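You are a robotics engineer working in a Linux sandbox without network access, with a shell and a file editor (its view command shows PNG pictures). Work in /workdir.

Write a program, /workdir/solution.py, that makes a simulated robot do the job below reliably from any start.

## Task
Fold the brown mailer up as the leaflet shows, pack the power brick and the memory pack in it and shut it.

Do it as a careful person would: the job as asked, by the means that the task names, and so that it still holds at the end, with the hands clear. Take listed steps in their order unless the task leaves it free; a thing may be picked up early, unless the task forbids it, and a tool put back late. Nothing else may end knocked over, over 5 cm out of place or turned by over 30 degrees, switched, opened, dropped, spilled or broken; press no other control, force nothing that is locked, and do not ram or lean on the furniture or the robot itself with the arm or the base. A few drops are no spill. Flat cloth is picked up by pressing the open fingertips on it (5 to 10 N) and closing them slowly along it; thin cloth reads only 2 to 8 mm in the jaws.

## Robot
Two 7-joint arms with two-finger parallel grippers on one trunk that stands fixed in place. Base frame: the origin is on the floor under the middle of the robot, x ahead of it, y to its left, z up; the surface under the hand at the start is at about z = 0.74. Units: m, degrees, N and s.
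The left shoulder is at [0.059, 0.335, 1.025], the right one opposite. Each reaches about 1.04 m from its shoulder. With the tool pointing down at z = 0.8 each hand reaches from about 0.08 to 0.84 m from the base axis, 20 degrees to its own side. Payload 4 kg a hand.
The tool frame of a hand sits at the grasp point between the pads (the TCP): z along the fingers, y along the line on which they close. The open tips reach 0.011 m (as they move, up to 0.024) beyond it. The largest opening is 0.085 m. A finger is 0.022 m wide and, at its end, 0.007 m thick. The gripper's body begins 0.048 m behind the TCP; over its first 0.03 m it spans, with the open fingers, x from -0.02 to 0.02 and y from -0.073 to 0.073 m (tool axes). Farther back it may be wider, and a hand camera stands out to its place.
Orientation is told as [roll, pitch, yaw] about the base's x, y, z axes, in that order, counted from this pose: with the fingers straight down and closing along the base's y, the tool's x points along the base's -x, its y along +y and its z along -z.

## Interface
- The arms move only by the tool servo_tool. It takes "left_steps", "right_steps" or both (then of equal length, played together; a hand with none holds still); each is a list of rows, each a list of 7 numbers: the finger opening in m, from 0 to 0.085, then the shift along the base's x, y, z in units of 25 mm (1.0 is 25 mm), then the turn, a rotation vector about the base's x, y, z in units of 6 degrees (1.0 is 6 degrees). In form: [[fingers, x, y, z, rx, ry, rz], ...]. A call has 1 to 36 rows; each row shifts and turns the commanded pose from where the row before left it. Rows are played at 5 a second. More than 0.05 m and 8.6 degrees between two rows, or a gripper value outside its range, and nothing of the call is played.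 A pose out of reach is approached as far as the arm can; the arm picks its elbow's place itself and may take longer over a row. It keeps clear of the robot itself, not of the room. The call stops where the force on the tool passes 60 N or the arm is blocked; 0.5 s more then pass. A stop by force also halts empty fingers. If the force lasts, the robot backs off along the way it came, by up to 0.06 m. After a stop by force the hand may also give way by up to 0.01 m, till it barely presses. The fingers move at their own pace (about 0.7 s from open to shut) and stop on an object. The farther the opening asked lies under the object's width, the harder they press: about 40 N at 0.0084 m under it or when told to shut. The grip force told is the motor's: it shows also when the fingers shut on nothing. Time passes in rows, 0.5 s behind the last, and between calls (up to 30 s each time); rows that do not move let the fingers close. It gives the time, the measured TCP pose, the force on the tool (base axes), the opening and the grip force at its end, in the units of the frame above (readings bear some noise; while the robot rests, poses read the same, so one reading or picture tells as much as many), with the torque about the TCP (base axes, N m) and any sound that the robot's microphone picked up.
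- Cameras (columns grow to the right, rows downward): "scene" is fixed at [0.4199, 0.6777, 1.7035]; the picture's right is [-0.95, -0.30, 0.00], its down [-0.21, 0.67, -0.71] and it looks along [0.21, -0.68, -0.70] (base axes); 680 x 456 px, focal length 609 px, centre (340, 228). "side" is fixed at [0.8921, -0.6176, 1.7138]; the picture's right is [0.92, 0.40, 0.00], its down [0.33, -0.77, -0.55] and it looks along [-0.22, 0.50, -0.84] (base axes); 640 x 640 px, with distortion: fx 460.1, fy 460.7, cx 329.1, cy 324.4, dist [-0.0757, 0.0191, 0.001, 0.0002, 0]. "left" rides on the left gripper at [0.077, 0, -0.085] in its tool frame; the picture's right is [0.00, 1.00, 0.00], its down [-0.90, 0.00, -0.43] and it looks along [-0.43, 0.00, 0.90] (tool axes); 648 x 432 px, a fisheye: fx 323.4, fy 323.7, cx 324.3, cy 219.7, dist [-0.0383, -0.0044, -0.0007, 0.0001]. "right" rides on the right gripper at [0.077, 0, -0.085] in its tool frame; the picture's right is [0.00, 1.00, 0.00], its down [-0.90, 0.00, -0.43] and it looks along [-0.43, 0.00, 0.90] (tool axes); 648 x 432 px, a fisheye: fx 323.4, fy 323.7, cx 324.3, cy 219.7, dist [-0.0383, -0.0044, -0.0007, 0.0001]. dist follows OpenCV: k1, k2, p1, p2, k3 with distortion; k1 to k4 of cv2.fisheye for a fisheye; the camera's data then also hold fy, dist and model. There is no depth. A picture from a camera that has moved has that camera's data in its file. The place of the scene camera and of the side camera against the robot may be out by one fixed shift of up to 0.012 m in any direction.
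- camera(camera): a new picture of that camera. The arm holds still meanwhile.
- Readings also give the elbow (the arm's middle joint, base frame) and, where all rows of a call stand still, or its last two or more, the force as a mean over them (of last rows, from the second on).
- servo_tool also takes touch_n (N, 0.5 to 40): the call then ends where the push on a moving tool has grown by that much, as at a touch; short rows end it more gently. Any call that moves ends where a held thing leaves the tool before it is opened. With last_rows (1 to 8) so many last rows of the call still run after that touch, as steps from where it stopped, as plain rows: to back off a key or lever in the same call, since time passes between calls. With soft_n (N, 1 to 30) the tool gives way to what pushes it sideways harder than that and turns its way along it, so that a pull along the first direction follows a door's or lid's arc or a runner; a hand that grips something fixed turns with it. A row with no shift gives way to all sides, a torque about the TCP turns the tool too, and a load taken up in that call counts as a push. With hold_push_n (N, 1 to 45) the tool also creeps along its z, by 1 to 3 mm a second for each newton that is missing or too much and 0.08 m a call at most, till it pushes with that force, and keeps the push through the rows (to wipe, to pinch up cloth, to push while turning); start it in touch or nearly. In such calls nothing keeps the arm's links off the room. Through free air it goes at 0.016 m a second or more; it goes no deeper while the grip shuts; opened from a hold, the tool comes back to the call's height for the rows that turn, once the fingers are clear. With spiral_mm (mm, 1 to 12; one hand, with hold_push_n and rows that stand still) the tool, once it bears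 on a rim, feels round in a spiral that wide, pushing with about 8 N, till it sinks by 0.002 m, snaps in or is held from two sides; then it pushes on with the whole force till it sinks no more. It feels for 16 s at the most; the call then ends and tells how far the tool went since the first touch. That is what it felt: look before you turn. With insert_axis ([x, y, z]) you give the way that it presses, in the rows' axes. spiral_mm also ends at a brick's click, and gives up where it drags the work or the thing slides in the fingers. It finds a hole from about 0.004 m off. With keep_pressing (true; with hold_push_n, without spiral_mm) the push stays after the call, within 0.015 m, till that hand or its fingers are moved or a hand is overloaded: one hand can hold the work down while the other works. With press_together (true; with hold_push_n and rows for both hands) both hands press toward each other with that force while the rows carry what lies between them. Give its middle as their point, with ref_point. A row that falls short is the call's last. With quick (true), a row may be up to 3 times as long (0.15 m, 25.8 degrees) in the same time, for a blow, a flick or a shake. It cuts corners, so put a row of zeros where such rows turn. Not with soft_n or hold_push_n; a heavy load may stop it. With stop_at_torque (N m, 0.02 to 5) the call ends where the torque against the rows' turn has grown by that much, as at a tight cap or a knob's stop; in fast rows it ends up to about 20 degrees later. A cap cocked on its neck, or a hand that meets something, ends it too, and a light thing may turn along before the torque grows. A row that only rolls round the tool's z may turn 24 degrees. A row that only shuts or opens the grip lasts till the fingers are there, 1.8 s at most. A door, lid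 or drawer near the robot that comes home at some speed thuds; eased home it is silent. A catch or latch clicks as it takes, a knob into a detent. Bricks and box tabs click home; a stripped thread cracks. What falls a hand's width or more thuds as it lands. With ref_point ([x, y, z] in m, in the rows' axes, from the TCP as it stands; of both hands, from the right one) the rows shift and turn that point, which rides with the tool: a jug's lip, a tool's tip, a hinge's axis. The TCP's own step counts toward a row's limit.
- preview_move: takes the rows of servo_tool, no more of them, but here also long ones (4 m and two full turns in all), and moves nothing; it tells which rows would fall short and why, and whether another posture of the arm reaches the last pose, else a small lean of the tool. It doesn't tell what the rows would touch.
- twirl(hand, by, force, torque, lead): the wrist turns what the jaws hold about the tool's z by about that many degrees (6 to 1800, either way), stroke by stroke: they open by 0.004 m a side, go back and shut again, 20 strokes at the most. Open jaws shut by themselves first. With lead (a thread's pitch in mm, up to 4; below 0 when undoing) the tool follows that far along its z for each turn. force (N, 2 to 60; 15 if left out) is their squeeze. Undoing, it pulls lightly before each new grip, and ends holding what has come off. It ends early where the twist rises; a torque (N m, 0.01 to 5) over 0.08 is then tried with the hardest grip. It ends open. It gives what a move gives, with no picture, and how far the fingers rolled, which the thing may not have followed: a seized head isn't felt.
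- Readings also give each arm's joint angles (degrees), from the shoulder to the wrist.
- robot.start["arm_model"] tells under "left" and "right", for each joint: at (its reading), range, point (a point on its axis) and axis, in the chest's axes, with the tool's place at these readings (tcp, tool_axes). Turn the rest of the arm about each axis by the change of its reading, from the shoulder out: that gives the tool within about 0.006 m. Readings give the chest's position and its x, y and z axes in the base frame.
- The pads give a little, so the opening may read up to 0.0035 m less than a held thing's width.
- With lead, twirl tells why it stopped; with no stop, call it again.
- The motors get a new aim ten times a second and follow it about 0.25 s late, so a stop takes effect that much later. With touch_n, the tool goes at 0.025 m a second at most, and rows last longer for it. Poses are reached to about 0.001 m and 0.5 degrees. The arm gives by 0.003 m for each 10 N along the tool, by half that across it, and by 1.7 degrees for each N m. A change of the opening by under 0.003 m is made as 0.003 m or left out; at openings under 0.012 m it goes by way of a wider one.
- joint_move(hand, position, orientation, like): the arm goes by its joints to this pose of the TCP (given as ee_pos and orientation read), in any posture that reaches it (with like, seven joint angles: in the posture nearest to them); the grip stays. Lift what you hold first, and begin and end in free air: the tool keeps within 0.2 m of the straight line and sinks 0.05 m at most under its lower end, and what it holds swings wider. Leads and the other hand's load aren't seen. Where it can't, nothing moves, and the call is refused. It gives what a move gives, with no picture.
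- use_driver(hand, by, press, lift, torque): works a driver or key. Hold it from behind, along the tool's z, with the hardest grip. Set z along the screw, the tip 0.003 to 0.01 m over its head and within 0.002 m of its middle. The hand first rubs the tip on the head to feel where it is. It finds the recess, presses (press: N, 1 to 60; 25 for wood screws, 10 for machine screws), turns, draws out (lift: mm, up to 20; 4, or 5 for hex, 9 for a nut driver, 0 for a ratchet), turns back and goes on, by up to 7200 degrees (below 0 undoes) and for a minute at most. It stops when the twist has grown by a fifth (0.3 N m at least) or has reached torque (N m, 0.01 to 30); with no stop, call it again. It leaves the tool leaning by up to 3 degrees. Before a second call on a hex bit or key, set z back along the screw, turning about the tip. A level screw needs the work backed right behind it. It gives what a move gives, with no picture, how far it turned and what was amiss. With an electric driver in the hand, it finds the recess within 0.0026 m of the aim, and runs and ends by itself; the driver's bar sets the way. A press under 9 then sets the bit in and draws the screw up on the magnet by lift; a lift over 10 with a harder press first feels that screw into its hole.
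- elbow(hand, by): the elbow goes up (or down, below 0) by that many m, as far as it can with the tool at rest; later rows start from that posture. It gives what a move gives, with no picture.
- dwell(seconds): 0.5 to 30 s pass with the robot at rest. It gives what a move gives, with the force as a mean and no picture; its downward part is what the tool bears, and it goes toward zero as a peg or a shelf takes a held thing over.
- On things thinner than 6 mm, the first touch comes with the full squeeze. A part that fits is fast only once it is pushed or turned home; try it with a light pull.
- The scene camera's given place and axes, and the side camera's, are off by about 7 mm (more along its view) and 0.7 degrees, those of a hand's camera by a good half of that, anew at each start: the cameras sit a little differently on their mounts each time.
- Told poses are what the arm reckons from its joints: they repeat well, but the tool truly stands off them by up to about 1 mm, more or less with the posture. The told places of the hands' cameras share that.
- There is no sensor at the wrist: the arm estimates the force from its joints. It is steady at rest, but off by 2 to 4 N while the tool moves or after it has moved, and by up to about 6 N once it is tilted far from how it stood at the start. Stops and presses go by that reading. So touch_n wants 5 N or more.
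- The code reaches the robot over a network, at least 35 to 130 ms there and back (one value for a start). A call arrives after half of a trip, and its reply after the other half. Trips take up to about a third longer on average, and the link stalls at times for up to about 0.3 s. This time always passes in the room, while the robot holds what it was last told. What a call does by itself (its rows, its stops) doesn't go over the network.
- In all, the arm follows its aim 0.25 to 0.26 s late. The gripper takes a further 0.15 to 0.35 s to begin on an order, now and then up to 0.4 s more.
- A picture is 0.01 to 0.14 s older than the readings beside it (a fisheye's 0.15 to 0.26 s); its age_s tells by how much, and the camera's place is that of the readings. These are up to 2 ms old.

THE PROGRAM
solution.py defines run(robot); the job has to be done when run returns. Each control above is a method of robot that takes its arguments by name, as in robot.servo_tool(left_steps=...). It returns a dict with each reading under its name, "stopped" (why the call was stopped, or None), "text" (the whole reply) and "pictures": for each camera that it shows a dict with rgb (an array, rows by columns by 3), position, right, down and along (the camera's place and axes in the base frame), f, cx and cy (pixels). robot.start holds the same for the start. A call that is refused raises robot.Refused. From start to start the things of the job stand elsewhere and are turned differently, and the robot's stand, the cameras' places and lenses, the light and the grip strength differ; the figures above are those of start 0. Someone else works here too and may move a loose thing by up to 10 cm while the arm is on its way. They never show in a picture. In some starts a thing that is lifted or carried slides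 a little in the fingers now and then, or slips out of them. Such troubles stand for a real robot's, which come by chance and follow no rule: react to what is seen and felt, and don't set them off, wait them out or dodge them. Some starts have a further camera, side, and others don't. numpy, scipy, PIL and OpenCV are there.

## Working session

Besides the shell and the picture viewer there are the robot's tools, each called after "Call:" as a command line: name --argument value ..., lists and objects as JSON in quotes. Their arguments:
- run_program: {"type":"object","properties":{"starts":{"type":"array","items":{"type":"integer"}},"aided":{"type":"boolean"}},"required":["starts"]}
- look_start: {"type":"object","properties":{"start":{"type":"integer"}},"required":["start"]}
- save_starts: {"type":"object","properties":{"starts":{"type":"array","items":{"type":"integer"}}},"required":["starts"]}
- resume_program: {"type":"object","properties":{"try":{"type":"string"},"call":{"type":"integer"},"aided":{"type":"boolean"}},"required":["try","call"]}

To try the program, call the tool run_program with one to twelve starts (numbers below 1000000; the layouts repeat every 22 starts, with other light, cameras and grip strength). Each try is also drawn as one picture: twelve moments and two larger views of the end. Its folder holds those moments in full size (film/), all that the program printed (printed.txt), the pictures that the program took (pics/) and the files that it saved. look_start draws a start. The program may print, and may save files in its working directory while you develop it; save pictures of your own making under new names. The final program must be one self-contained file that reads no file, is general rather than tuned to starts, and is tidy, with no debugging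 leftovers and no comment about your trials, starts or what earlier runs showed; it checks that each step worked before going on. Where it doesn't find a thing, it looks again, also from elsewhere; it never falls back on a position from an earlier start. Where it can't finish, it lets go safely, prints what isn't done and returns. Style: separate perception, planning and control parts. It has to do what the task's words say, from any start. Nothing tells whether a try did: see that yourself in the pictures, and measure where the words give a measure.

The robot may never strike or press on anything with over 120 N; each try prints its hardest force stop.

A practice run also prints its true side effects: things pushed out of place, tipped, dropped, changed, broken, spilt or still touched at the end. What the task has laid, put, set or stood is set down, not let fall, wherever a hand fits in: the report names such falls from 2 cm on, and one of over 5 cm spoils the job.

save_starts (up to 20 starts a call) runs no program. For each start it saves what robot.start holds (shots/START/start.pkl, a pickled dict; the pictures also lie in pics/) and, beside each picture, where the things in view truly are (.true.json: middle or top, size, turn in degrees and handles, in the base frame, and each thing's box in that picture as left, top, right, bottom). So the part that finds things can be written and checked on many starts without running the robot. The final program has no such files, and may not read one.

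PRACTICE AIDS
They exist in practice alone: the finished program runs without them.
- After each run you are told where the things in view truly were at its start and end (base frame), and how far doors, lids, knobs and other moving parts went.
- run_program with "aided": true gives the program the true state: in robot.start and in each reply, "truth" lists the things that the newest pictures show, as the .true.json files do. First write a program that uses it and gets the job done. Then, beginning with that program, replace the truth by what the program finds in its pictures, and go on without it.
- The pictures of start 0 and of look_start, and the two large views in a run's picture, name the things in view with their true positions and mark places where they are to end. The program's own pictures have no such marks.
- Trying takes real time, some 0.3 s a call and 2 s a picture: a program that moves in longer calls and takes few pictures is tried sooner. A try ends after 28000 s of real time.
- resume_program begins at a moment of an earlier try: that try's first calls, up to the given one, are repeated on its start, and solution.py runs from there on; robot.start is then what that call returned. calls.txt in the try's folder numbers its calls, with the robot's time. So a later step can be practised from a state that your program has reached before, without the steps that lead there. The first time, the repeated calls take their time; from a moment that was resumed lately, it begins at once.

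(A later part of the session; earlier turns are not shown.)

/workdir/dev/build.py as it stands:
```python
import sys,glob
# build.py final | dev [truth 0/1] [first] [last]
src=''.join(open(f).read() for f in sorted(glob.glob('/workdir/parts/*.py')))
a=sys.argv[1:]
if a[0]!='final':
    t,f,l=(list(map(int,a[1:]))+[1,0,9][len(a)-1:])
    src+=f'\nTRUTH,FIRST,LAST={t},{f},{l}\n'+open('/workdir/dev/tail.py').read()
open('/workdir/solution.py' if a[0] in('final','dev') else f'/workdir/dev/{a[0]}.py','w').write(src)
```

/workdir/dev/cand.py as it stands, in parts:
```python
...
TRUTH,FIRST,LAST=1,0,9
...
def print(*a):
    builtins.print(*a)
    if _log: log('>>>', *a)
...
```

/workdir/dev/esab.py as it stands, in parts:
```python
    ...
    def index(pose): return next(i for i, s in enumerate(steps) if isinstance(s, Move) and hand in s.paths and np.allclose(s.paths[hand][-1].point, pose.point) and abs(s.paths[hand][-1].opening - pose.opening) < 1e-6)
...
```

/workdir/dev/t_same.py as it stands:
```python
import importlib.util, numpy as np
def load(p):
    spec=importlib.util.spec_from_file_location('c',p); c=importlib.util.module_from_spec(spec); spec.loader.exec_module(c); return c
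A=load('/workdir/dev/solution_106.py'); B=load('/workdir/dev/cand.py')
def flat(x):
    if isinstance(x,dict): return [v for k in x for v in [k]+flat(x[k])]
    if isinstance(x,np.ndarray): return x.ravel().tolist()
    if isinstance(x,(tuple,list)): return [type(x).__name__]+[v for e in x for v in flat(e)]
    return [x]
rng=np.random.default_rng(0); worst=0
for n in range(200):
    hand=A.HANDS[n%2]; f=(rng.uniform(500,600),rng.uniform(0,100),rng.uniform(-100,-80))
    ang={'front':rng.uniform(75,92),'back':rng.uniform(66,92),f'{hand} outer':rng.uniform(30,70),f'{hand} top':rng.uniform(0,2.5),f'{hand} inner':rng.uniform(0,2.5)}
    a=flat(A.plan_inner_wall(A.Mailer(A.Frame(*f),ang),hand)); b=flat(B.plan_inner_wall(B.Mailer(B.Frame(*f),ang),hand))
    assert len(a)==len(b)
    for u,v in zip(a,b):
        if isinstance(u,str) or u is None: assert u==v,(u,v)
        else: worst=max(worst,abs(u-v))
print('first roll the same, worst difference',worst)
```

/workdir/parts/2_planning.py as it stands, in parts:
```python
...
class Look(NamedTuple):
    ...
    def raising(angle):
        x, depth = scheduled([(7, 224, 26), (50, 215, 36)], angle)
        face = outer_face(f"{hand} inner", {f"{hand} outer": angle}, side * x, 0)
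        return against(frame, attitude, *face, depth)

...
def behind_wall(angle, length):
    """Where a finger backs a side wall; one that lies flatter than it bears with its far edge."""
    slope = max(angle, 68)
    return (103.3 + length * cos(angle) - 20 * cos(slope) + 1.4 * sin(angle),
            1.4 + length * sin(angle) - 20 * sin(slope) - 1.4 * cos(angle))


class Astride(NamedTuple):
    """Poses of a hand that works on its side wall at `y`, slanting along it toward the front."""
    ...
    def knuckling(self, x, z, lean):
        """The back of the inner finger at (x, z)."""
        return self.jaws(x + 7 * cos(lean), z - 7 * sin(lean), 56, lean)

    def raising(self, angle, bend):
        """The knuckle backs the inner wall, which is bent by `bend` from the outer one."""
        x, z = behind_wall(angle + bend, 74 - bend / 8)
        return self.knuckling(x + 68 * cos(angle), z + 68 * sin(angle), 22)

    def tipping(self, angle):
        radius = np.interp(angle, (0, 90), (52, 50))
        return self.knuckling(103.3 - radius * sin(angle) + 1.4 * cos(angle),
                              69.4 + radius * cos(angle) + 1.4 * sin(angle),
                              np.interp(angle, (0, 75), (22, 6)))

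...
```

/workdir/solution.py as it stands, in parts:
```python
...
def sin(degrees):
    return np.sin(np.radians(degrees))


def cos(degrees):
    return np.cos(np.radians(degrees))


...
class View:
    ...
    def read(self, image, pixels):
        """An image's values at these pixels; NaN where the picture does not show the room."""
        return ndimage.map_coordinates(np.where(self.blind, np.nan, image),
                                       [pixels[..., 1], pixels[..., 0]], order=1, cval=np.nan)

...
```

```bash
cd /workdir && rm -rf parts_bak_131 && cp -r parts parts_bak_131 && python dev/build.py final && cp solution.py dev/solution_131.py && cat parts/*.py | awk 'length>100'; python -c "import runpy; print('run' in runpy.run_path('solution.py'))"; python -m pyflakes solution.py 2>&1 | head; wc -l solution.py; sed -n '/^def behind_wall/,/^WING_ATT/p' parts/2_planning.py; grep -n "behind_wall\|\.outside(" parts/*.py
```

```text
True
python3.13: No module named pyflakes
2288 solution.py
def behind_wall(angle, length):
    """Where a finger backs a side wall; one that lies flatter than it bears with its far edge."""
    slope = max(angle, 68)
    return (103.3 + length * cos(angle) - 20 * cos(slope) + 1.4 * sin(angle),
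            1.4 + length * sin(angle) - 20 * sin(slope) - 1.4 * cos(angle))


class Astride(NamedTuple):
    """Poses of a hand that works on its side wall at `y`, slanting along it toward the front."""

    frame: Frame
    hand: str
    y: float = -8.0
    slant: float = 0.0

    def jaws(self, x, z, opening, lean=0.0):
        """The lower end of the inner finger's gripping edge at (x, z)."""
        middle = (SIDE[self.hand] * (x + opening / 2 * cos(lean)), self.y,
                  z - opening / 2 * sin(lean) + 11 * sin(self.slant))
        attitude = (rotation(self.frame.vector([self.slant, 0, 0]))
                    @ self.frame.attitude(270, lean, outward(self.hand)))
        return self.frame.tip(middle, attitude, opening)

    def knuckling(self, x, z, lean):
        """The back of the inner finger at (x, z)."""
        return self.jaws(x + 7 * cos(lean), z - 7 * sin(lean), 56, lean)

    def raising(self, angle, bend):
        """The knuckle backs the inner wall, which is bent by `bend` from the outer one."""
        x, z = behind_wall(angle + bend, 74 - bend / 8)
        return self.knuckling(x + 68 * cos(angle), z + 68 * sin(angle), 22)

    def tipping(self, angle):
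        radius = np.interp(angle, (0, 90), (52, 50))
        return self.knuckling(103.3 - radius * sin(angle) + 1.4 * cos(angle),
                              69.4 + radius * cos(angle) + 1.4 * sin(angle),
                              np.interp(angle, (0, 75), (22, 6)))

    def catching(self, angle, inside, above):
        """The inner finger is placed from the top of an outer wall that stands at `angle`."""
        return self.jaws(103.3 + 68 * cos(angle) - inside, 1.4 + 68 * sin(angle) + above, 56, 26)

    def lowering(self, angle):
        radius = np.interp(angle, (12, 24, 36, 48, 56, 62, 68), (40, 41, 43, 46, 50, 55, 59))
        x = 96.4 - radius * cos(angle) - 1.4 * sin(angle)
        z = 68.4 - radius * sin(angle) + 1.4 * cos(angle)
        opening = min(56, np.interp(angle, (0, 60), (114, 105.5)) - x)
        return self.jaws(x, z, opening, np.interp(angle, (0, 50), (6, 0)))

    def pinching(self, opening, z=13):
        return self.jaws(104.7 - max(opening, 10), z, max(opening, 10)).opened(opening)

    def seating(self, z):
        return self.frame.tip((97 * SIDE[self.hand], self.y, z), self.frame.attitude(270))

    def outside(self, pose, x, z):
        return pose.shifted(self.frame.vector([x * SIDE[self.hand], 0, z]))


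def bend_of(mailer, hand):
    return mailer.angle(f"{hand} top") + mailer.angle(f"{hand} inner")


def plan_first_roll(mailer, hand):
    """Open jaws bend the wall over the ears and pinch it home."""
    at, other = Astride(mailer.frame, hand), OTHER[hand]
    leaning = min(mailer.angle("front"), mailer.angle("back")) < 85

    def brace(depth):
        """Front and back wall need play while the top of the side wall passes between them."""
        pose = on_ears(mailer, other, depth=depth)
        return [move(other, pose, stride=5, settle=2)] if leaning else []

    start, bend = min(60, mailer.angle(f"{hand} outer") - 5), max(0, bend_of(mailer, hand) - 5)
    bends = np.linspace(bend, min(75, 1.5 * bend), 6)
    first, clear = at.raising(start, bend), at.pinching(0).opened(76)
    return [travel(hand, at.outside(first, 30, 80), at.outside(first, 15, 5)),
            move(hand, *map(at.raising, np.linspace(start, 90, 6), bends),
                 *[at.tipping(angle) for angle in range(15, 76, 15) if angle >= bends[-1]],
                 stride=12, settle=1),
            move(hand, at.outside(at.tipping(75), 3, 0), settle=1),
            *([Release(other, 100), *plan_brace(mailer, other)] if leaning else []), *brace(-1),
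            move(hand, at.tipping(90), *map(at.lowering, (12, 24, 36)), stride=6, settle=1),
            *brace(6), move(hand, *map(at.lowering, (48, 56, 62)), stride=6),
            move(hand, at.lowering(68), stride=6, settle=1),
            move(hand, *map(at.pinching, np.repeat((26, 21, 16, 11, 0), 2)), settle=3),
            Squeeze(hand, 12), move(hand, clear, settle=5), move(hand, clear.backed(140))]


def plan_second_roll(mailer, hand):
    """A wall that has sprung out is caught between the jaws and driven home.

    The slanting hand bears on the wall's top with its body; each pinch lets the tabs pass their
    slots, till they drop in.
    """
    at, outer = Astride(mailer.frame, hand, 12, 30), mailer.angle(f"{hand} outer")
    clear = at.pinching(14, 28).opened(60)
    return [travel(hand, at.catching(outer, 20, 110), at.catching(outer, 20, 75), settle=3),
            move(hand, at.catching(outer, 24, 26), at.catching(outer, 44, 16),
                 at.jaws(53, 76, 56, 20), stride=8, settle=1),
            move(hand, *map(at.lowering, (12, 24, 36, 48, 56)), stride=6, settle=1),
            Unwedged(hand), move(hand, at.pinching(28, 18), stride=5, settle=2),
            *[move(hand, at.pinching(opening, z), stride=5, settle=4)
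              for z in (8, 4, 0, *[-5] * 8) for opening in (0, 13)],
            move(hand, clear.opened(14), stride=6, settle=1), move(hand, clear, settle=4),
            move(hand, clear.raised(130))]


def plan_inner_wall(mailer, hand):
    """The inner wall is rolled over the ears while the box is held; a press seats its tabs."""
    at, other = Astride(mailer.frame, hand), OTHER[hand]
    roll = plan_first_roll if bend_of(mailer, hand) < 65 else plan_second_roll
    holding = mailer.frame.attitude(outward(other), 7)
    return [*hold_down(mailer, other, 58 * SIDE[other], -8, holding), Look(hand),
            *roll(mailer, hand),
            travel(hand, at.seating(160), settle=4), travel(hand, at.seating(76)),
            move(hand, at.seating(62), at.seating(56), stride=5, settle=3),
            move(hand, at.seating(130)), Release(other, 130)]


# For each angle of the fold: the hand's heading, its lean, and which way it leans.
WING_ATTITUDES = [(0, 90, 35, 10), (45, 60, 35, -10), (90, 10, 35, -40), (130, -20, 38, -65),
parts/2_planning.py:550:def behind_wall(angle, length):
parts/2_planning.py:579:        x, z = behind_wall(angle + bend, 74 - bend / 8)
parts/2_planning.py:626:    return [travel(hand, at.outside(first, 30, 80), at.outside(first, 15, 5)),
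parts/2_planning.py:630:            move(hand, at.outside(at.tipping(75), 3, 0), settle=1),
```

```bash
cd /workdir && python - <<'E'
p='/workdir/parts/2_planning.py'; s=open(p).read()
def between(a,b,new):
    global s
    i=s.index(a); j=s.index(b,i); s=s[:i]+new+s[j:]
between('def behind_wall(angle, length):','class Astride(NamedTuple):','')
between('    def raising(self, angle, bend):','    def tipping(self, angle):','''    def raising(self, angle, bend):
        """The knuckle backs the inner wall; a wall that lies flatter bears with its far edge."""
        inner, length = angle + bend, 74 - bend / 8
        slope = max(inner, 68)
        x = 103.3 + 68 * cos(angle) + length * cos(inner) - 20 * cos(slope) + 1.4 * sin(inner)
        z = 1.4 + 68 * sin(angle) + length * sin(inner) - 20 * sin(slope) - 1.4 * cos(inner)
        return self.knuckling(x, z, 22)

''')
open(p,'w').write(s)
E
python dev/build.py cand && python dev/t_same.py && sed -e "s#solution_106#solution_131#; s/rng.uniform(0,2.5)/rng.uniform(0,60)/g" dev/t_same.py > dev/t_same2.py && python dev/t_same2.py && rm -rf parts_bak_131 && cp -r parts parts_bak_131 && python dev/build.py final && cp solution.py dev/solution_131.py; cat parts/*.py | awk 'length>100'; python -c "import runpy; print('run' in runpy.run_path('solution.py'))"; grep -c "TRUTH\|Spy\|spoil" solution.py
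```

```text
first roll the same, worst difference 1.1368683772161603e-13
first roll the same, worst difference 1.1368683772161603e-13
True
0
```

Call:
run_program --starts '[172,173,174,175,176,177,178,179,180,181,182,183]'

```text
start 172: the program ran to its end; ended at 1100 s after 437 calls; force stops 0; side effects: none; picture: runs/131_start172/film.png
truly, at the start (base frame, m): brown mailer middle [0.581, 0.081, 0.741], turned -106.0 degrees; power brick middle [0.745, 0.293, 0.752], turned -119.0 degrees; brown mailer inside top [0.585, 0.08, 0.743], turned -106.0 degrees; memory pack middle [0.661, -0.227, 0.749], turned -15.0 degrees; brown mailer left front ear middle [0.526, 0.229, 0.741], turned to -0.0 degrees (shut 90.0, open 0.0); brown mailer left outer wall middle [0.619, 0.213, 0.741], turned to 0.0 degrees (shut 90.0, open 0.0); brown mailer left wall top middle [0.629, 0.249, 0.741], turned to 0.0 degrees (shut 90.0, open 0.0); brown mailer front wall middle [0.49, 0.107, 0.741], turned to 0.0 degrees (shut 90.0, open 0.0); brown mailer left inner wall middle [0.64, 0.284, 0.741], turned to 0.0 degrees (shut 90.0, open 0.0); brown mailer right inner wall middle [0.523, -0.123, 0.741], turned to 0.0 degrees (shut 90.0, open 0.0); brown mailer right wall top middle [0.533, -0.087, 0.741], turned to 0.0 degrees (shut 90.0, open 0.0); brown mailer right front ear middle [0.455, -0.016, 0.741], turned to -0.0 degrees (shut 90.0, open 0.0); brown mailer right outer wall middle [0.543, -0.052, 0.741], turned to 0.0 degrees (shut 90.0, open 0.0); brown mailer left back ear middle [0.707, 0.177, 0.741], turned to 0.0 degrees (shut 90.0, open 0.0); brown mailer right back ear middle [0.637, -0.068, 0.741], turned to 0.0 degrees (shut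 90.0, open 0.0); brown mailer back wall middle [0.673, 0.054, 0.741], turned to -0.0 degrees (shut 90.0, open 0.0)
truly, at the end (base frame, m): brown mailer middle [0.55, 0.036, 0.741], turned -90.0 degrees; power brick middle [0.557, 0.051, 0.755], turned 180.0 degrees; brown mailer inside top [0.554, 0.036, 0.743], turned -90.0 degrees; memory pack middle [0.562, -0.02, 0.752], turned 5.0 degrees; brown mailer right wall top middle [0.55, -0.065, 0.809], turned to 92.4 degrees (shut 90.0, open 0.0); brown mailer left wall top middle [0.551, 0.136, 0.809], turned to 93.1 degrees (shut 90.0, open 0.0); brown mailer right front ear middle [0.516, -0.064, 0.775], turned to 89.5 degrees (shut 90.0, open 0.0); brown mailer left front ear middle [0.516, 0.136, 0.775], turned to 89.5 degrees (shut 90.0, open 0.0); brown mailer right outer wall middle [0.55, -0.068, 0.776], turned to 89.6 degrees (shut 90.0, open 0.0); brown mailer right lid wing middle [0.551, -0.056, 0.782], turned to 90.3 degrees (shut 90.0, open 0.0); brown mailer left outer wall middle [0.551, 0.139, 0.776], turned to 89.6 degrees (shut 90.0, open 0.0); brown mailer left lid wing middle [0.551, 0.127, 0.782], turned to 91.7 degrees (shut 90.0, open 0.0); brown mailer right inner wall middle [0.55, -0.061, 0.776], turned to 87.0 degrees (shut 90.0, open 0.0); brown mailer left inner wall middle [0.551, 0.132, 0.776], turned to 86.3 degrees (shut 90.0, open 0.0); brown mailer right back ear middle [0.583, -0.065, 0.774], turned to 89.6 degrees (shut 90.0, open 0.0); brown mailer left back ear middle [0.584, 0.136, 0.774], turned to 89.6 degrees (shut 90.0, open 0.0)
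truly, parts that move: brown mailer left front ear turns from 90 (shut) to 0 (open) degrees: -0 at the start, -2 to 149.8 on the way, 89.5 at the end; brown mailer left outer wall turns from 90 (shut) to 0 (open) degrees: 0 at the start, -0.1 to 90.4 on the way, 89.6 at the end; brown mailer left wall top turns from 90 (shut) to 0 (open) degrees: 0 at the start, 0 to 98.8 on the way, 93.1 at the end; brown mailer front wall turns from 90 (shut) to 0 (open) degrees: 0 at the start, 0 to 135.4 on the way, 89.2 at the end; brown mailer left inner wall turns from 90 (shut) to 0 (open) degrees: 0 at the start, 0 to 108.7 on the way, 86.3 at the end; brown mailer right inner wall turns from 90 (shut) to 0 (open) degrees: 0 at the start, 0 to 109.3 on the way, 87 at the end; brown mailer right wall top turns from 90 (shut) to 0 (open) degrees: 0 at the start, 0 to 98.9 on the way, 92.4 at the end; brown mailer right front ear turns from 90 (shut) to 0 (open) degrees: -0 at the start, -2 to 147.7 on the way, 89.5 at the end
The mailer is folded, packed and shut.

start 173: the program ran to its end; ended at 1153 s after 444 calls; force stops 0; side effects: none; picture: runs/131_start173/film.png
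truly, at the start (base frame, m): brown mailer middle [0.557, 0.024, 0.741], turned -20.0 degrees; power brick middle [0.594, 0.449, 0.752], turned -85.0 degrees; brown mailer inside top [0.559, 0.027, 0.743], turned -20.0 degrees; memory pack middle [0.584, -0.245, 0.749], turned 134.0 degrees; brown mailer left lid wing middle [0.512, 0.242, 0.741], turned to 0.0 degrees (shut 90.0, open 0.0); brown mailer left back ear middle [0.47, 0.156, 0.741], turned to 0.0 degrees (shut 90.0, open 0.0); brown mailer tuck flap middle [0.653, 0.287, 0.741], turned to -0.0 degrees (shut 90.0, open 0.0); brown mailer lid middle [0.622, 0.202, 0.741], turned to -0.0 degrees (shut 90.0, open 0.0); brown mailer back wall middle [0.59, 0.114, 0.741], turned to -0.0 degrees (shut 90.0, open 0.0); brown mailer front wall middle [0.525, -0.066, 0.741], turned to 0.0 degrees (shut 90.0, open 0.0); brown mailer left front ear middle [0.405, -0.021, 0.741], turned to -0.0 degrees (shut 90.0, open 0.0); brown mailer left outer wall middle [0.428, 0.071, 0.741], turned to 0.0 degrees (shut 90.0, open 0.0); brown mailer left wall top middle [0.393, 0.083, 0.741], turned to 0.0 degrees (shut 90.0, open 0.0); brown mailer left inner wall middle [0.358, 0.096, 0.741], turned to 0.0 degrees (shut 90.0, open 0.0); brown mailer right lid wing middle [0.732, 0.162, 0.741], turned to 0.0 degrees (shut 90.0, open 0.0); brown mailer right front ear middle [0.645, -0.108, 0.741], turned to -0.0 degrees (shut 90.0, open 0.0)
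truly, at the end (base frame, m): brown mailer middle [0.552, 0.034, 0.741], turned -89.0 degrees; power brick middle [0.557, 0.051, 0.755], turned 2.0 degrees; brown mailer inside top [0.556, 0.035, 0.743], turned -89.0 degrees; memory pack middle [0.565, -0.018, 0.752], turned -174.0 degrees; brown mailer left wall top middle [0.551, 0.135, 0.809], turned to 92.8 degrees (shut 90.0, open 0.0); brown mailer right wall top middle [0.553, -0.066, 0.809], turned to 91.5 degrees (shut 90.0, open 0.0); brown mailer right front ear middle [0.519, -0.066, 0.775], turned to 89.5 degrees (shut 90.0, open 0.0); brown mailer left front ear middle [0.517, 0.134, 0.775], turned to 89.5 degrees (shut 90.0, open 0.0); brown mailer left lid wing middle [0.552, 0.126, 0.782], turned to 90.4 degrees (shut 90.0, open 0.0); brown mailer left outer wall middle [0.551, 0.138, 0.776], turned to 89.6 degrees (shut 90.0, open 0.0); brown mailer right outer wall middle [0.553, -0.069, 0.776], turned to 89.6 degrees (shut 90.0, open 0.0); brown mailer right lid wing middle [0.553, -0.056, 0.782], turned to 92.9 degrees (shut 90.0, open 0.0); brown mailer right inner wall middle [0.553, -0.062, 0.776], turned to 87.8 degrees (shut 90.0, open 0.0); brown mailer left inner wall middle [0.551, 0.131, 0.776], turned to 86.6 degrees (shut 90.0, open 0.0); brown mailer left back ear middle [0.584, 0.135, 0.774], turned to 89.6 degrees (shut 90.0, open 0.0); brown mailer right back ear middle [0.586, -0.065, 0.774], turned to 89.6 degrees (shut 90.0, open 0.0)
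truly, parts that move: brown mailer left lid wing turns from 90 (shut) to 0 (open) degrees: 0 at the start, -1.8 to 156.7 on the way, 90.4 at the end; brown mailer left back ear turns from 90 (shut) to 0 (open) degrees: 0 at the start, -3.7 to 155.9 on the way, 89.6 at the end; brown mailer tuck flap turns from 90 (shut) to 0 (open) degrees: -0 at the start, -0 to 118.7 on the way, 89.1 at the end; brown mailer lid turns from 90 (shut) to 0 (open) degrees: -0 at the start, -2.9 to 90.6 on the way, 90.6 at the end; brown mailer back wall turns from 90 (shut) to 0 (open) degrees: -0 at the start, -0 to 137.1 on the way, 91.1 at the end; brown mailer front wall turns from 90 (shut) to 0 (open) degrees: 0 at the start, -0.2 to 135.5 on the way, 89.2 at the end; brown mailer left front ear turns from 90 (shut) to 0 (open) degrees: -0 at the start, -2.2 to 148.1 on the way, 89.5 at the end; brown mailer left outer wall turns from 90 (shut) to 0 (open) degrees: 0 at the start, -0.1 to 90.4 on the way, 89.6 at the end
The mailer is folded, packed and shut.

start 174: the program ran to its end; ended at 1054 s after 408 calls; force stops 0; side effects: none; picture: runs/131_start174/film.png
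truly, at the start (base frame, m): brown mailer middle [0.601, -0.012, 0.741], turned -99.0 degrees; power brick middle [0.654, 0.311, 0.752], turned 150.0 degrees; brown mailer inside top [0.605, -0.012, 0.743], turned -99.0 degrees; memory pack middle [0.761, -0.362, 0.749], turned -40.0 degrees; brown mailer left front ear middle [0.527, 0.129, 0.741], turned to -0.0 degrees (shut 90.0, open 0.0); brown mailer left wall top middle [0.628, 0.161, 0.741], turned to 0.0 degrees (shut 90.0, open 0.0); brown mailer left outer wall middle [0.622, 0.124, 0.741], turned to 0.0 degrees (shut 90.0, open 0.0); brown mailer left inner wall middle [0.633, 0.198, 0.741], turned to 0.0 degrees (shut 90.0, open 0.0); brown mailer front wall middle [0.507, 0.003, 0.741], turned to 0.0 degrees (shut 90.0, open 0.0); brown mailer right inner wall middle [0.569, -0.221, 0.741], turned to 0.0 degrees (shut 90.0, open 0.0); brown mailer right wall top middle [0.575, -0.184, 0.741], turned to 0.0 degrees (shut 90.0, open 0.0); brown mailer right front ear middle [0.489, -0.123, 0.741], turned to -0.0 degrees (shut 90.0, open 0.0); brown mailer left back ear middle [0.713, 0.1, 0.741], turned to 0.0 degrees (shut 90.0, open 0.0); brown mailer right outer wall middle [0.58, -0.148, 0.741], turned to 0.0 degrees (shut 90.0, open 0.0); brown mailer back wall middle [0.696, -0.026, 0.741], turned to -0.0 degrees (shut 90.0, open 0.0); brown mailer right back ear middle [0.675, -0.152, 0.741], turned to 0.0 degrees (shut 90.0, open 0.0)
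truly, at the end (base frame, m): brown mailer middle [0.55, 0.033, 0.741], turned -88.0 degrees; power brick middle [0.555, 0.048, 0.755], turned -178.0 degrees; brown mailer inside top [0.554, 0.033, 0.743], turned -88.0 degrees; memory pack middle [0.561, -0.019, 0.752], turned 6.0 degrees; brown mailer left wall top middle [0.546, 0.133, 0.809], turned to 92.5 degrees (shut 90.0, open 0.0); brown mailer right wall top middle [0.553, -0.067, 0.809], turned to 92.1 degrees (shut 90.0, open 0.0); brown mailer left front ear middle [0.512, 0.132, 0.775], turned to 89.5 degrees (shut 90.0, open 0.0); brown mailer right front ear middle [0.519, -0.068, 0.775], turned to 89.5 degrees (shut 90.0, open 0.0); brown mailer left outer wall middle [0.546, 0.137, 0.776], turned to 89.6 degrees (shut 90.0, open 0.0); brown mailer left lid wing middle [0.547, 0.124, 0.782], turned to 91.7 degrees (shut 90.0, open 0.0); brown mailer right outer wall middle [0.553, -0.07, 0.776], turned to 89.6 degrees (shut 90.0, open 0.0); brown mailer right lid wing middle [0.553, -0.058, 0.782], turned to 92.1 degrees (shut 90.0, open 0.0); brown mailer left inner wall middle [0.547, 0.13, 0.776], turned to 86.9 degrees (shut 90.0, open 0.0); brown mailer right inner wall middle [0.553, -0.063, 0.776], turned to 87.3 degrees (shut 90.0, open 0.0); brown mailer left back ear middle [0.58, 0.134, 0.774], turned to 89.6 degrees (shut 90.0, open 0.0); brown mailer right back ear middle [0.586, -0.066, 0.774], turned to 89.6 degrees (shut 90.0, open 0.0)
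truly, parts that move: brown mailer left front ear turns from 90 (shut) to 0 (open) degrees: -0 at the start, -1.2 to 150.4 on the way, 89.5 at the end; brown mailer left wall top turns from 90 (shut) to 0 (open) degrees: 0 at the start, 0 to 98.4 on the way, 92.5 at the end; brown mailer left outer wall turns from 90 (shut) to 0 (open) degrees: 0 at the start, -0.1 to 90.4 on the way, 89.6 at the end; brown mailer left inner wall turns from 90 (shut) to 0 (open) degrees: 0 at the start, 0 to 109.5 on the way, 86.9 at the end; brown mailer front wall turns from 90 (shut) to 0 (open) degrees: 0 at the start, 0 to 134.8 on the way, 89.2 at the end; brown mailer right inner wall turns from 90 (shut) to 0 (open) degrees: 0 at the start, 0 to 109.4 on the way, 87.3 at the end; brown mailer right wall top turns from 90 (shut) to 0 (open) degrees: 0 at the start, 0 to 98.2 on the way, 92.1 at the end; brown mailer right front ear turns from 90 (shut) to 0 (open) degrees: -0 at the start, -1.2 to 149.1 on the way, 89.5 at the end
The mailer is folded, packed and shut.

start 175: the program ran to its end; ended at 1069 s after 409 calls; force stops 0; side effects: none; picture: runs/131_start175/film.png
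truly, at the start (base frame, m): brown mailer middle [0.496, 0.019, 0.741], turned -93.0 degrees; power brick middle [0.784, 0.239, 0.752], turned 166.0 degrees; brown mailer inside top [0.5, 0.019, 0.743], turned -93.0 degrees; memory pack middle [0.706, -0.375, 0.749], turned 33.0 degrees; brown mailer left inner wall middle [0.506, 0.23, 0.741], turned to 0.0 degrees (shut 90.0, open 0.0); brown mailer left wall top middle [0.504, 0.194, 0.741], turned to 0.0 degrees (shut 90.0, open 0.0); brown mailer left outer wall middle [0.503, 0.156, 0.741], turned to 0.0 degrees (shut 90.0, open 0.0); brown mailer left back ear middle [0.596, 0.142, 0.741], turned to 0.0 degrees (shut 90.0, open 0.0); brown mailer left front ear middle [0.408, 0.151, 0.741], turned to -0.0 degrees (shut 90.0, open 0.0); brown mailer right inner wall middle [0.485, -0.192, 0.741], turned to 0.0 degrees (shut 90.0, open 0.0); brown mailer right wall top middle [0.487, -0.156, 0.741], turned to 0.0 degrees (shut 90.0, open 0.0); brown mailer left lid wing middle [0.691, 0.127, 0.741], turned to 0.0 degrees (shut 90.0, open 0.0); brown mailer right outer wall middle [0.489, -0.118, 0.741], turned to 0.0 degrees (shut 90.0, open 0.0); brown mailer right back ear middle [0.583, -0.113, 0.741], turned to 0.0 degrees (shut 90.0, open 0.0); brown mailer right front ear middle [0.395, -0.104, 0.741], turned to -0.0 degrees (shut 90.0, open 0.0); brown mailer back wall middle [0.591, 0.014, 0.741], turned to -0.0 degrees (shut 90.0, open 0.0)
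truly, at the end (base frame, m): brown mailer middle [0.553, 0.033, 0.741], turned -89.0 degrees; power brick middle [0.557, 0.049, 0.755], turned -179.0 degrees; memory pack middle [0.565, -0.021, 0.752], turned 6.0 degrees; brown mailer left wall top middle [0.551, 0.134, 0.809], turned to 93.0 degrees (shut 90.0, open 0.0); brown mailer right wall top middle [0.555, -0.067, 0.809], turned to 91.5 degrees (shut 90.0, open 0.0); brown mailer left front ear middle [0.517, 0.133, 0.775], turned to 89.5 degrees (shut 90.0, open 0.0); brown mailer right front ear middle [0.52, -0.067, 0.775], turned to 89.5 degrees (shut 90.0, open 0.0); brown mailer left outer wall middle [0.551, 0.137, 0.776], turned to 89.6 degrees (shut 90.0, open 0.0); brown mailer left lid wing middle [0.552, 0.124, 0.782], turned to 92.0 degrees (shut 90.0, open 0.0); brown mailer right outer wall middle [0.555, -0.07, 0.776], turned to 89.6 degrees (shut 90.0, open 0.0); brown mailer right lid wing middle [0.555, -0.058, 0.782], turned to 91.8 degrees (shut 90.0, open 0.0); brown mailer left inner wall middle [0.551, 0.13, 0.776], turned to 86.4 degrees (shut 90.0, open 0.0); brown mailer right inner wall middle [0.555, -0.063, 0.776], turned to 87.9 degrees (shut 90.0, open 0.0); brown mailer left back ear middle [0.584, 0.134, 0.774], turned to 89.6 degrees (shut 90.0, open 0.0); brown mailer right back ear middle [0.588, -0.066, 0.774], turned to 89.6 degrees (shut 90.0, open 0.0); brown mailer lid middle [0.553, 0.033, 0.807], turned to 91.1 degrees (shut 90.0, open 0.0)
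truly, parts that move: brown mailer left inner wall turns from 90 (shut) to 0 (open) degrees: 0 at the start, 0 to 109.5 on the way, 86.4 at the end; brown mailer left wall top turns from 90 (shut) to 0 (open) degrees: 0 at the start, 0 to 98.9 on the way, 93 at the end; brown mailer left outer wall turns from 90 (shut) to 0 (open) degrees: 0 at the start, -0.1 to 90.4 on the way, 89.6 at the end; brown mailer left back ear turns from 90 (shut) to 0 (open) degrees: 0 at the start, -3.6 to 154.4 on the way, 89.6 at the end; brown mailer left front ear turns from 90 (shut) to 0 (open) degrees: -0 at the start, -2.3 to 151.7 on the way, 89.5 at the end; brown mailer right inner wall turns from 90 (shut) to 0 (open) degrees: 0 at the start, 0 to 109.5 on the way, 87.9 at the end; brown mailer right wall top turns from 90 (shut) to 0 (open) degrees: 0 at the start, 0 to 98.2 on the way, 91.5 at the end; brown mailer left lid wing turns from 90 (shut) to 0 (open) degrees: 0 at the start, -1.1 to 159.2 on the way, 92 at the end
The mailer is folded, packed and shut.

start 176: the program ran to its end; ended at 1060 s after 404 calls; force stops 0; side effects: none; picture: runs/131_start176/film.png
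truly, at the start (base frame, m): brown mailer middle [0.594, -0.115, 0.741], turned -87.0 degrees; power brick middle [0.768, 0.203, 0.752], turned 158.0 degrees; brown mailer inside top [0.598, -0.114, 0.743], turned -87.0 degrees; memory pack middle [0.815, -0.488, 0.749], turned 138.0 degrees; brown mailer left inner wall middle [0.585, 0.097, 0.741], turned to 0.0 degrees (shut 90.0, open 0.0); brown mailer left wall top middle [0.586, 0.06, 0.741], turned to 0.0 degrees (shut 90.0, open 0.0); brown mailer left outer wall middle [0.588, 0.023, 0.741], turned to 0.0 degrees (shut 90.0, open 0.0); brown mailer left front ear middle [0.494, 0.009, 0.741], turned to -0.0 degrees (shut 90.0, open 0.0); brown mailer right front ear middle [0.506, -0.246, 0.741], turned to -0.0 degrees (shut 90.0, open 0.0); brown mailer left back ear middle [0.683, 0.017, 0.741], turned to 0.0 degrees (shut 90.0, open 0.0); brown mailer right outer wall middle [0.6, -0.252, 0.741], turned to 0.0 degrees (shut 90.0, open 0.0); brown mailer right wall top middle [0.602, -0.289, 0.741], turned to 0.0 degrees (shut 90.0, open 0.0); brown mailer right inner wall middle [0.604, -0.326, 0.741], turned to 0.0 degrees (shut 90.0, open 0.0); brown mailer front wall middle [0.499, -0.119, 0.741], turned to 0.0 degrees (shut 90.0, open 0.0); brown mailer right back ear middle [0.694, -0.238, 0.741], turned to 0.0 degrees (shut 90.0, open 0.0); brown mailer left lid wing middle [0.779, 0.011, 0.741], turned to 0.0 degrees (shut 90.0, open 0.0)
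truly, at the end (base frame, m): brown mailer middle [0.564, 0.033, 0.741], turned -89.0 degrees; power brick middle [0.573, 0.049, 0.755], turned -179.0 degrees; brown mailer inside top [0.568, 0.033, 0.743], turned -89.0 degrees; memory pack middle [0.576, -0.021, 0.752], turned -173.0 degrees; brown mailer right wall top middle [0.565, -0.067, 0.809], turned to 91.0 degrees (shut 90.0, open 0.0); brown mailer left wall top middle [0.563, 0.134, 0.809], turned to 92.6 degrees (shut 90.0, open 0.0); brown mailer right front ear middle [0.53, -0.067, 0.775], turned to 89.5 degrees (shut 90.0, open 0.0); brown mailer left front ear middle [0.529, 0.133, 0.775], turned to 89.5 degrees (shut 90.0, open 0.0); brown mailer right outer wall middle [0.565, -0.07, 0.776], turned to 89.6 degrees (shut 90.0, open 0.0); brown mailer left outer wall middle [0.563, 0.137, 0.776], turned to 89.6 degrees (shut 90.0, open 0.0); brown mailer right lid wing middle [0.565, -0.058, 0.782], turned to 91.2 degrees (shut 90.0, open 0.0); brown mailer left lid wing middle [0.564, 0.125, 0.782], turned to 92.0 degrees (shut 90.0, open 0.0); brown mailer right inner wall middle [0.565, -0.063, 0.776], turned to 88.4 degrees (shut 90.0, open 0.0); brown mailer left inner wall middle [0.563, 0.13, 0.776], turned to 86.8 degrees (shut 90.0, open 0.0); brown mailer left back ear middle [0.596, 0.134, 0.774], turned to 89.6 degrees (shut 90.0, open 0.0); brown mailer right back ear middle [0.598, -0.066, 0.774], turned to 89.6 degrees (shut 90.0, open 0.0)
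truly, parts that move: brown mailer left inner wall turns from 90 (shut) to 0 (open) degrees: 0 at the start, 0 to 109.5 on the way, 86.8 at the end; brown mailer left wall top turns from 90 (shut) to 0 (open) degrees: 0 at the start, 0 to 98.7 on the way, 92.6 at the end; brown mailer left outer wall turns from 90 (shut) to 0 (open) degrees: 0 at the start, -0.1 to 90.4 on the way, 89.6 at the end; brown mailer left front ear turns from 90 (shut) to 0 (open) degrees: -0 at the start, -1.7 to 149.8 on the way, 89.5 at the end; brown mailer right front ear turns from 90 (shut) to 0 (open) degrees: -0 at the start, -1.7 to 147.4 on the way, 89.5 at the end; brown mailer left back ear turns from 90 (shut) to 0 (open) degrees: 0 at the start, -3.6 to 151.1 on the way, 89.6 at the end; brown mailer right outer wall turns from 90 (shut) to 0 (open) degrees: 0 at the start, 0 to 93.3 on the way, 89.6 at the end; brown mailer right wall top turns from 90 (shut) to 0 (open) degrees: 0 at the start, 0 to 98.1 on the way, 91 at the end
The mailer is folded, packed and shut.

start 177: the program ran to its end; ended at 1063 s after 408 calls; force stops 0; side effects: none; picture: runs/131_start177/film.png
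truly, at the start (base frame, m): brown mailer middle [0.55, -0.066, 0.741], turned -75.0 degrees; power brick middle [0.713, 0.189, 0.752], turned -178.0 degrees; brown mailer inside top [0.554, -0.065, 0.743], turned -75.0 degrees; memory pack middle [0.787, -0.255, 0.749], turned 170.0 degrees; brown mailer right front ear middle [0.492, -0.214, 0.741], turned to -0.0 degrees (shut 90.0, open 0.0); brown mailer right wall top middle [0.596, -0.235, 0.741], turned to 0.0 degrees (shut 90.0, open 0.0); brown mailer right inner wall middle [0.605, -0.27, 0.741], turned to 0.0 degrees (shut 90.0, open 0.0); brown mailer right outer wall middle [0.586, -0.199, 0.741], turned to 0.0 degrees (shut 90.0, open 0.0); brown mailer front wall middle [0.458, -0.091, 0.741], turned to 0.0 degrees (shut 90.0, open 0.0); brown mailer right back ear middle [0.674, -0.164, 0.741], turned to 0.0 degrees (shut 90.0, open 0.0); brown mailer back wall middle [0.642, -0.041, 0.741], turned to -0.0 degrees (shut 90.0, open 0.0); brown mailer left front ear middle [0.426, 0.032, 0.741], turned to -0.0 degrees (shut 90.0, open 0.0); brown mailer right lid wing middle [0.764, -0.129, 0.741], turned to 0.0 degrees (shut 90.0, open 0.0); brown mailer left outer wall middle [0.514, 0.067, 0.741], turned to 0.0 degrees (shut 90.0, open 0.0)
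truly, at the end (base frame, m): brown mailer middle [0.556, 0.037, 0.741], turned -89.0 degrees; power brick middle [0.562, 0.053, 0.755], turned 0.0 degrees; brown mailer inside top [0.56, 0.037, 0.743], turned -89.0 degrees; memory pack middle [0.569, -0.016, 0.752], turned -175.0 degrees; brown mailer right wall top middle [0.557, -0.063, 0.809], turned to 91.6 degrees (shut 90.0, open 0.0); brown mailer left wall top middle [0.555, 0.137, 0.809], turned to 92.6 degrees (shut 90.0, open 0.0); brown mailer right front ear middle [0.522, -0.064, 0.775], turned to 89.5 degrees (shut 90.0, open 0.0); brown mailer left front ear middle [0.521, 0.137, 0.775], turned to 89.5 degrees (shut 90.0, open 0.0); brown mailer right outer wall middle [0.557, -0.067, 0.776], turned to 89.6 degrees (shut 90.0, open 0.0); brown mailer left outer wall middle [0.555, 0.14, 0.776], turned to 89.6 degrees (shut 90.0, open 0.0); brown mailer right lid wing middle [0.557, -0.054, 0.782], turned to 92.6 degrees (shut 90.0, open 0.0); brown mailer left lid wing middle [0.556, 0.128, 0.782], turned to 91.0 degrees (shut 90.0, open 0.0); brown mailer right inner wall middle [0.557, -0.06, 0.776], turned to 87.8 degrees (shut 90.0, open 0.0); brown mailer left inner wall middle [0.555, 0.133, 0.776], turned to 86.8 degrees (shut 90.0, open 0.0); brown mailer left back ear middle [0.588, 0.137, 0.774], turned to 89.6 degrees (shut 90.0, open 0.0); brown mailer right back ear middle [0.59, -0.063, 0.774], turned to 89.6 degrees (shut 90.0, open 0.0)
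truly, parts that move: brown mailer right front ear turns from 90 (shut) to 0 (open) degrees: -0 at the start, -2.6 to 149.5 on the way, 89.5 at the end; brown mailer right wall top turns from 90 (shut) to 0 (open) degrees: 0 at the start, 0 to 98.5 on the way, 91.6 at the end; brown mailer right inner wall turns from 90 (shut) to 0 (open) degrees: 0 at the start, 0 to 109.7 on the way, 87.8 at the end; brown mailer right outer wall turns from 90 (shut) to 0 (open) degrees: 0 at the start, 0 to 93.2 on the way, 89.6 at the end; brown mailer front wall turns from 90 (shut) to 0 (open) degrees: 0 at the start, 0 to 135.8 on the way, 89.2 at the end; brown mailer right back ear turns from 90 (shut) to 0 (open) degrees: 0 at the start, -1.1 to 147 on the way, 89.6 at the end; brown mailer back wall turns from 90 (shut) to 0 (open) degrees: -0 at the start, -0 to 137 on the way, 91.1 at the end; brown mailer left front ear turns from 90 (shut) to 0 (open) degrees: -0 at the start, -2.6 to 149.1 on the way, 89.5 at the end
The mailer is folded, packed and shut.

start 178: the program ran to its end; ended at 1104 s after 426 calls; force stops 0; side effects: none; picture: runs/131_start178/film.png
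truly, at the start (base frame, m): brown mailer middle [0.588, 0.089, 0.741], turned -107.0 degrees; power brick middle [0.812, 0.339, 0.752], turned 128.0 degrees; brown mailer inside top [0.591, 0.088, 0.743], turned -107.0 degrees; memory pack middle [0.64, -0.186, 0.749], turned 153.0 degrees; brown mailer right inner wall middle [0.526, -0.114, 0.741], turned to 0.0 degrees (shut 90.0, open 0.0); brown mailer right wall top middle [0.537, -0.079, 0.741], turned to 0.0 degrees (shut 90.0, open 0.0); brown mailer right front ear middle [0.46, -0.006, 0.741], turned to -0.0 degrees (shut 90.0, open 0.0); brown mailer right outer wall middle [0.548, -0.043, 0.741], turned to 0.0 degrees (shut 90.0, open 0.0); brown mailer right back ear middle [0.641, -0.061, 0.741], turned to 0.0 degrees (shut 90.0, open 0.0); brown mailer front wall middle [0.496, 0.116, 0.741], turned to 0.0 degrees (shut 90.0, open 0.0); brown mailer back wall middle [0.679, 0.061, 0.741], turned to -0.0 degrees (shut 90.0, open 0.0); brown mailer right lid wing middle [0.735, -0.079, 0.741], turned to 0.0 degrees (shut 90.0, open 0.0)
truly, at the end (base frame, m): brown mailer middle [0.55, 0.033, 0.741], turned -90.0 degrees; power brick middle [0.558, 0.049, 0.755], turned 178.0 degrees; brown mailer inside top [0.554, 0.032, 0.743], turned -90.0 degrees; memory pack middle [0.562, -0.019, 0.752], turned -175.0 degrees; brown mailer right wall top middle [0.549, -0.068, 0.809], turned to 92.3 degrees (shut 90.0, open 0.0); brown mailer left wall top middle [0.55, 0.133, 0.809], turned to 92.5 degrees (shut 90.0, open 0.0); brown mailer right front ear middle [0.515, -0.067, 0.775], turned to 89.5 degrees (shut 90.0, open 0.0); brown mailer left front ear middle [0.516, 0.133, 0.775], turned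 to 89.5 degrees (shut 90.0, open 0.0); brown mailer right outer wall middle [0.549, -0.071, 0.776], turned to 89.6 degrees (shut 90.0, open 0.0); brown mailer right lid wing middle [0.55, -0.058, 0.782], turned to 92.8 degrees (shut 90.0, open 0.0); brown mailer left outer wall middle [0.55, 0.136, 0.776], turned to 89.6 degrees (shut 90.0, open 0.0); brown mailer right inner wall middle [0.549, -0.064, 0.776], turned to 87.1 degrees (shut 90.0, open 0.0); brown mailer left lid wing middle [0.551, 0.124, 0.782], turned to 91.8 degrees (shut 90.0, open 0.0); brown mailer left inner wall middle [0.55, 0.129, 0.776], turned to 86.9 degrees (shut 90.0, open 0.0); brown mailer right back ear middle [0.582, -0.068, 0.774], turned to 89.6 degrees (shut 90.0, open 0.0); brown mailer left back ear middle [0.583, 0.132, 0.774], turned to 89.6 degrees (shut 90.0, open 0.0)
truly, parts that move: brown mailer right inner wall turns from 90 (shut) to 0 (open) degrees: 0 at the start, 0 to 109.2 on the way, 87.1 at the end; brown mailer right wall top turns from 90 (shut) to 0 (open) degrees: 0 at the start, 0 to 99.4 on the way, 92.3 at the end; brown mailer right front ear turns from 90 (shut) to 0 (open) degrees: -0 at the start, -1.4 to 147.9 on the way, 89.5 at the end; brown mailer right outer wall turns from 90 (shut) to 0 (open) degrees: 0 at the start, 0 to 93.2 on the way, 89.6 at the end; brown mailer right back ear turns from 90 (shut) to 0 (open) degrees: 0 at the start, -1.1 to 147.8 on the way, 89.6 at the end; brown mailer front wall turns from 90 (shut) to 0 (open) degrees: 0 at the start, 0 to 135 on the way, 89.2 at the end; brown mailer back wall turns from 90 (shut) to 0 (open) degrees: -0 at the start, -0 to 137 on the way, 91.1 at the end; brown mailer right lid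 wing turns from 90 (shut) to 0 (open) degrees: 0 at the start, 0 to 158.8 on the way, 92.8 at the end
The mailer is folded, packed and shut.

start 179: the program ran to its end; ended at 1066 s after 412 calls; force stops 0; side effects: none; picture: runs/131_start179/film.png
truly, at the start (base frame, m): brown mailer middle [0.614, -0.22, 0.741], turned -21.0 degrees; power brick middle [0.456, 0.141, 0.752], turned 47.0 degrees; brown mailer inside top [0.615, -0.216, 0.743], turned -21.0 degrees; memory pack middle [0.679, -0.468, 0.749], turned -20.0 degrees; brown mailer left lid wing middle [0.572, 0.0, 0.741], turned to 0.0 degrees (shut 90.0, open 0.0); brown mailer left back ear middle [0.529, -0.086, 0.741], turned to 0.0 degrees (shut 90.0, open 0.0); brown mailer tuck flap middle [0.714, 0.041, 0.741], turned to -0.0 degrees (shut 90.0, open 0.0); brown mailer lid middle [0.682, -0.043, 0.741], turned to -0.0 degrees (shut 90.0, open 0.0); brown mailer back wall middle [0.648, -0.13, 0.741], turned to -0.0 degrees (shut 90.0, open 0.0); brown mailer left front ear middle [0.461, -0.262, 0.741], turned to -0.0 degrees (shut 90.0, open 0.0); brown mailer left wall top middle [0.45, -0.157, 0.741], turned to 0.0 degrees (shut 90.0, open 0.0); brown mailer left inner wall middle [0.416, -0.144, 0.741], turned to 0.0 degrees (shut 90.0, open 0.0); brown mailer left outer wall middle [0.485, -0.17, 0.741], turned to 0.0 degrees (shut 90.0, open 0.0); brown mailer front wall middle [0.579, -0.308, 0.741], turned to 0.0 degrees (shut 90.0, open 0.0); brown mailer right lid wing middle [0.792, -0.084, 0.741], turned to 0.0 degrees (shut 90.0, open 0.0); brown mailer right front ear middle [0.699, -0.353, 0.741], turned to -0.0 degrees (shut 90.0, open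 0.0)
truly, at the end (base frame, m): brown mailer middle [0.552, 0.038, 0.741], turned -89.0 degrees; power brick middle [0.557, 0.053, 0.755], turned -178.0 degrees; brown mailer inside top [0.556, 0.038, 0.743], turned -89.0 degrees; memory pack middle [0.563, -0.012, 0.752], turned 7.0 degrees; brown mailer left wall top middle [0.549, 0.138, 0.809], turned to 92.9 degrees (shut 90.0, open 0.0); brown mailer right wall top middle [0.554, -0.062, 0.809], turned to 90.9 degrees (shut 90.0, open 0.0); brown mailer left front ear middle [0.515, 0.137, 0.775], turned to 89.5 degrees (shut 90.0, open 0.0); brown mailer right front ear middle [0.519, -0.063, 0.775], turned to 89.5 degrees (shut 90.0, open 0.0); brown mailer left outer wall middle [0.549, 0.141, 0.776], turned to 89.6 degrees (shut 90.0, open 0.0); brown mailer left lid wing middle [0.55, 0.129, 0.782], turned to 91.7 degrees (shut 90.0, open 0.0); brown mailer right outer wall middle [0.554, -0.066, 0.776], turned to 89.6 degrees (shut 90.0, open 0.0); brown mailer right lid wing middle [0.554, -0.053, 0.782], turned to 92.3 degrees (shut 90.0, open 0.0); brown mailer left inner wall middle [0.549, 0.134, 0.776], turned to 86.5 degrees (shut 90.0, open 0.0); brown mailer right inner wall middle [0.554, -0.059, 0.776], turned to 88.4 degrees (shut 90.0, open 0.0); brown mailer left back ear middle [0.583, 0.139, 0.774], turned to 89.6 degrees (shut 90.0, open 0.0); brown mailer right back ear middle [0.587, -0.062, 0.774], turned to 89.6 degrees (shut 90.0, open 0.0)
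truly, parts that move: brown mailer left lid wing turns from 90 (shut) to 0 (open) degrees: 0 at the start, -1.4 to 157.4 on the way, 91.7 at the end; brown mailer left back ear turns from 90 (shut) to 0 (open) degrees: 0 at the start, -3.9 to 153.3 on the way, 89.6 at the end; brown mailer tuck flap turns from 90 (shut) to 0 (open) degrees: -0 at the start, -0 to 116.2 on the way, 88.8 at the end; brown mailer lid turns from 90 (shut) to 0 (open) degrees: -0 at the start, -3.1 to 90.8 on the way, 90.8 at the end; brown mailer back wall turns from 90 (shut) to 0 (open) degrees: -0 at the start, -0 to 137.2 on the way, 91.1 at the end; brown mailer left front ear turns from 90 (shut) to 0 (open) degrees: -0 at the start, -1.1 to 150.6 on the way, 89.5 at the end; brown mailer left wall top turns from 90 (shut) to 0 (open) degrees: 0 at the start, 0 to 99.1 on the way, 92.9 at the end; brown mailer left inner wall turns from 90 (shut) to 0 (open) degrees: 0 at the start, 0 to 109.4 on the way, 86.5 at the end
The mailer is folded, packed and shut.

start 180: the program ran to its end; ended at 1149 s after 447 calls; force stops 0; side effects: none; picture: runs/131_start180/film.png
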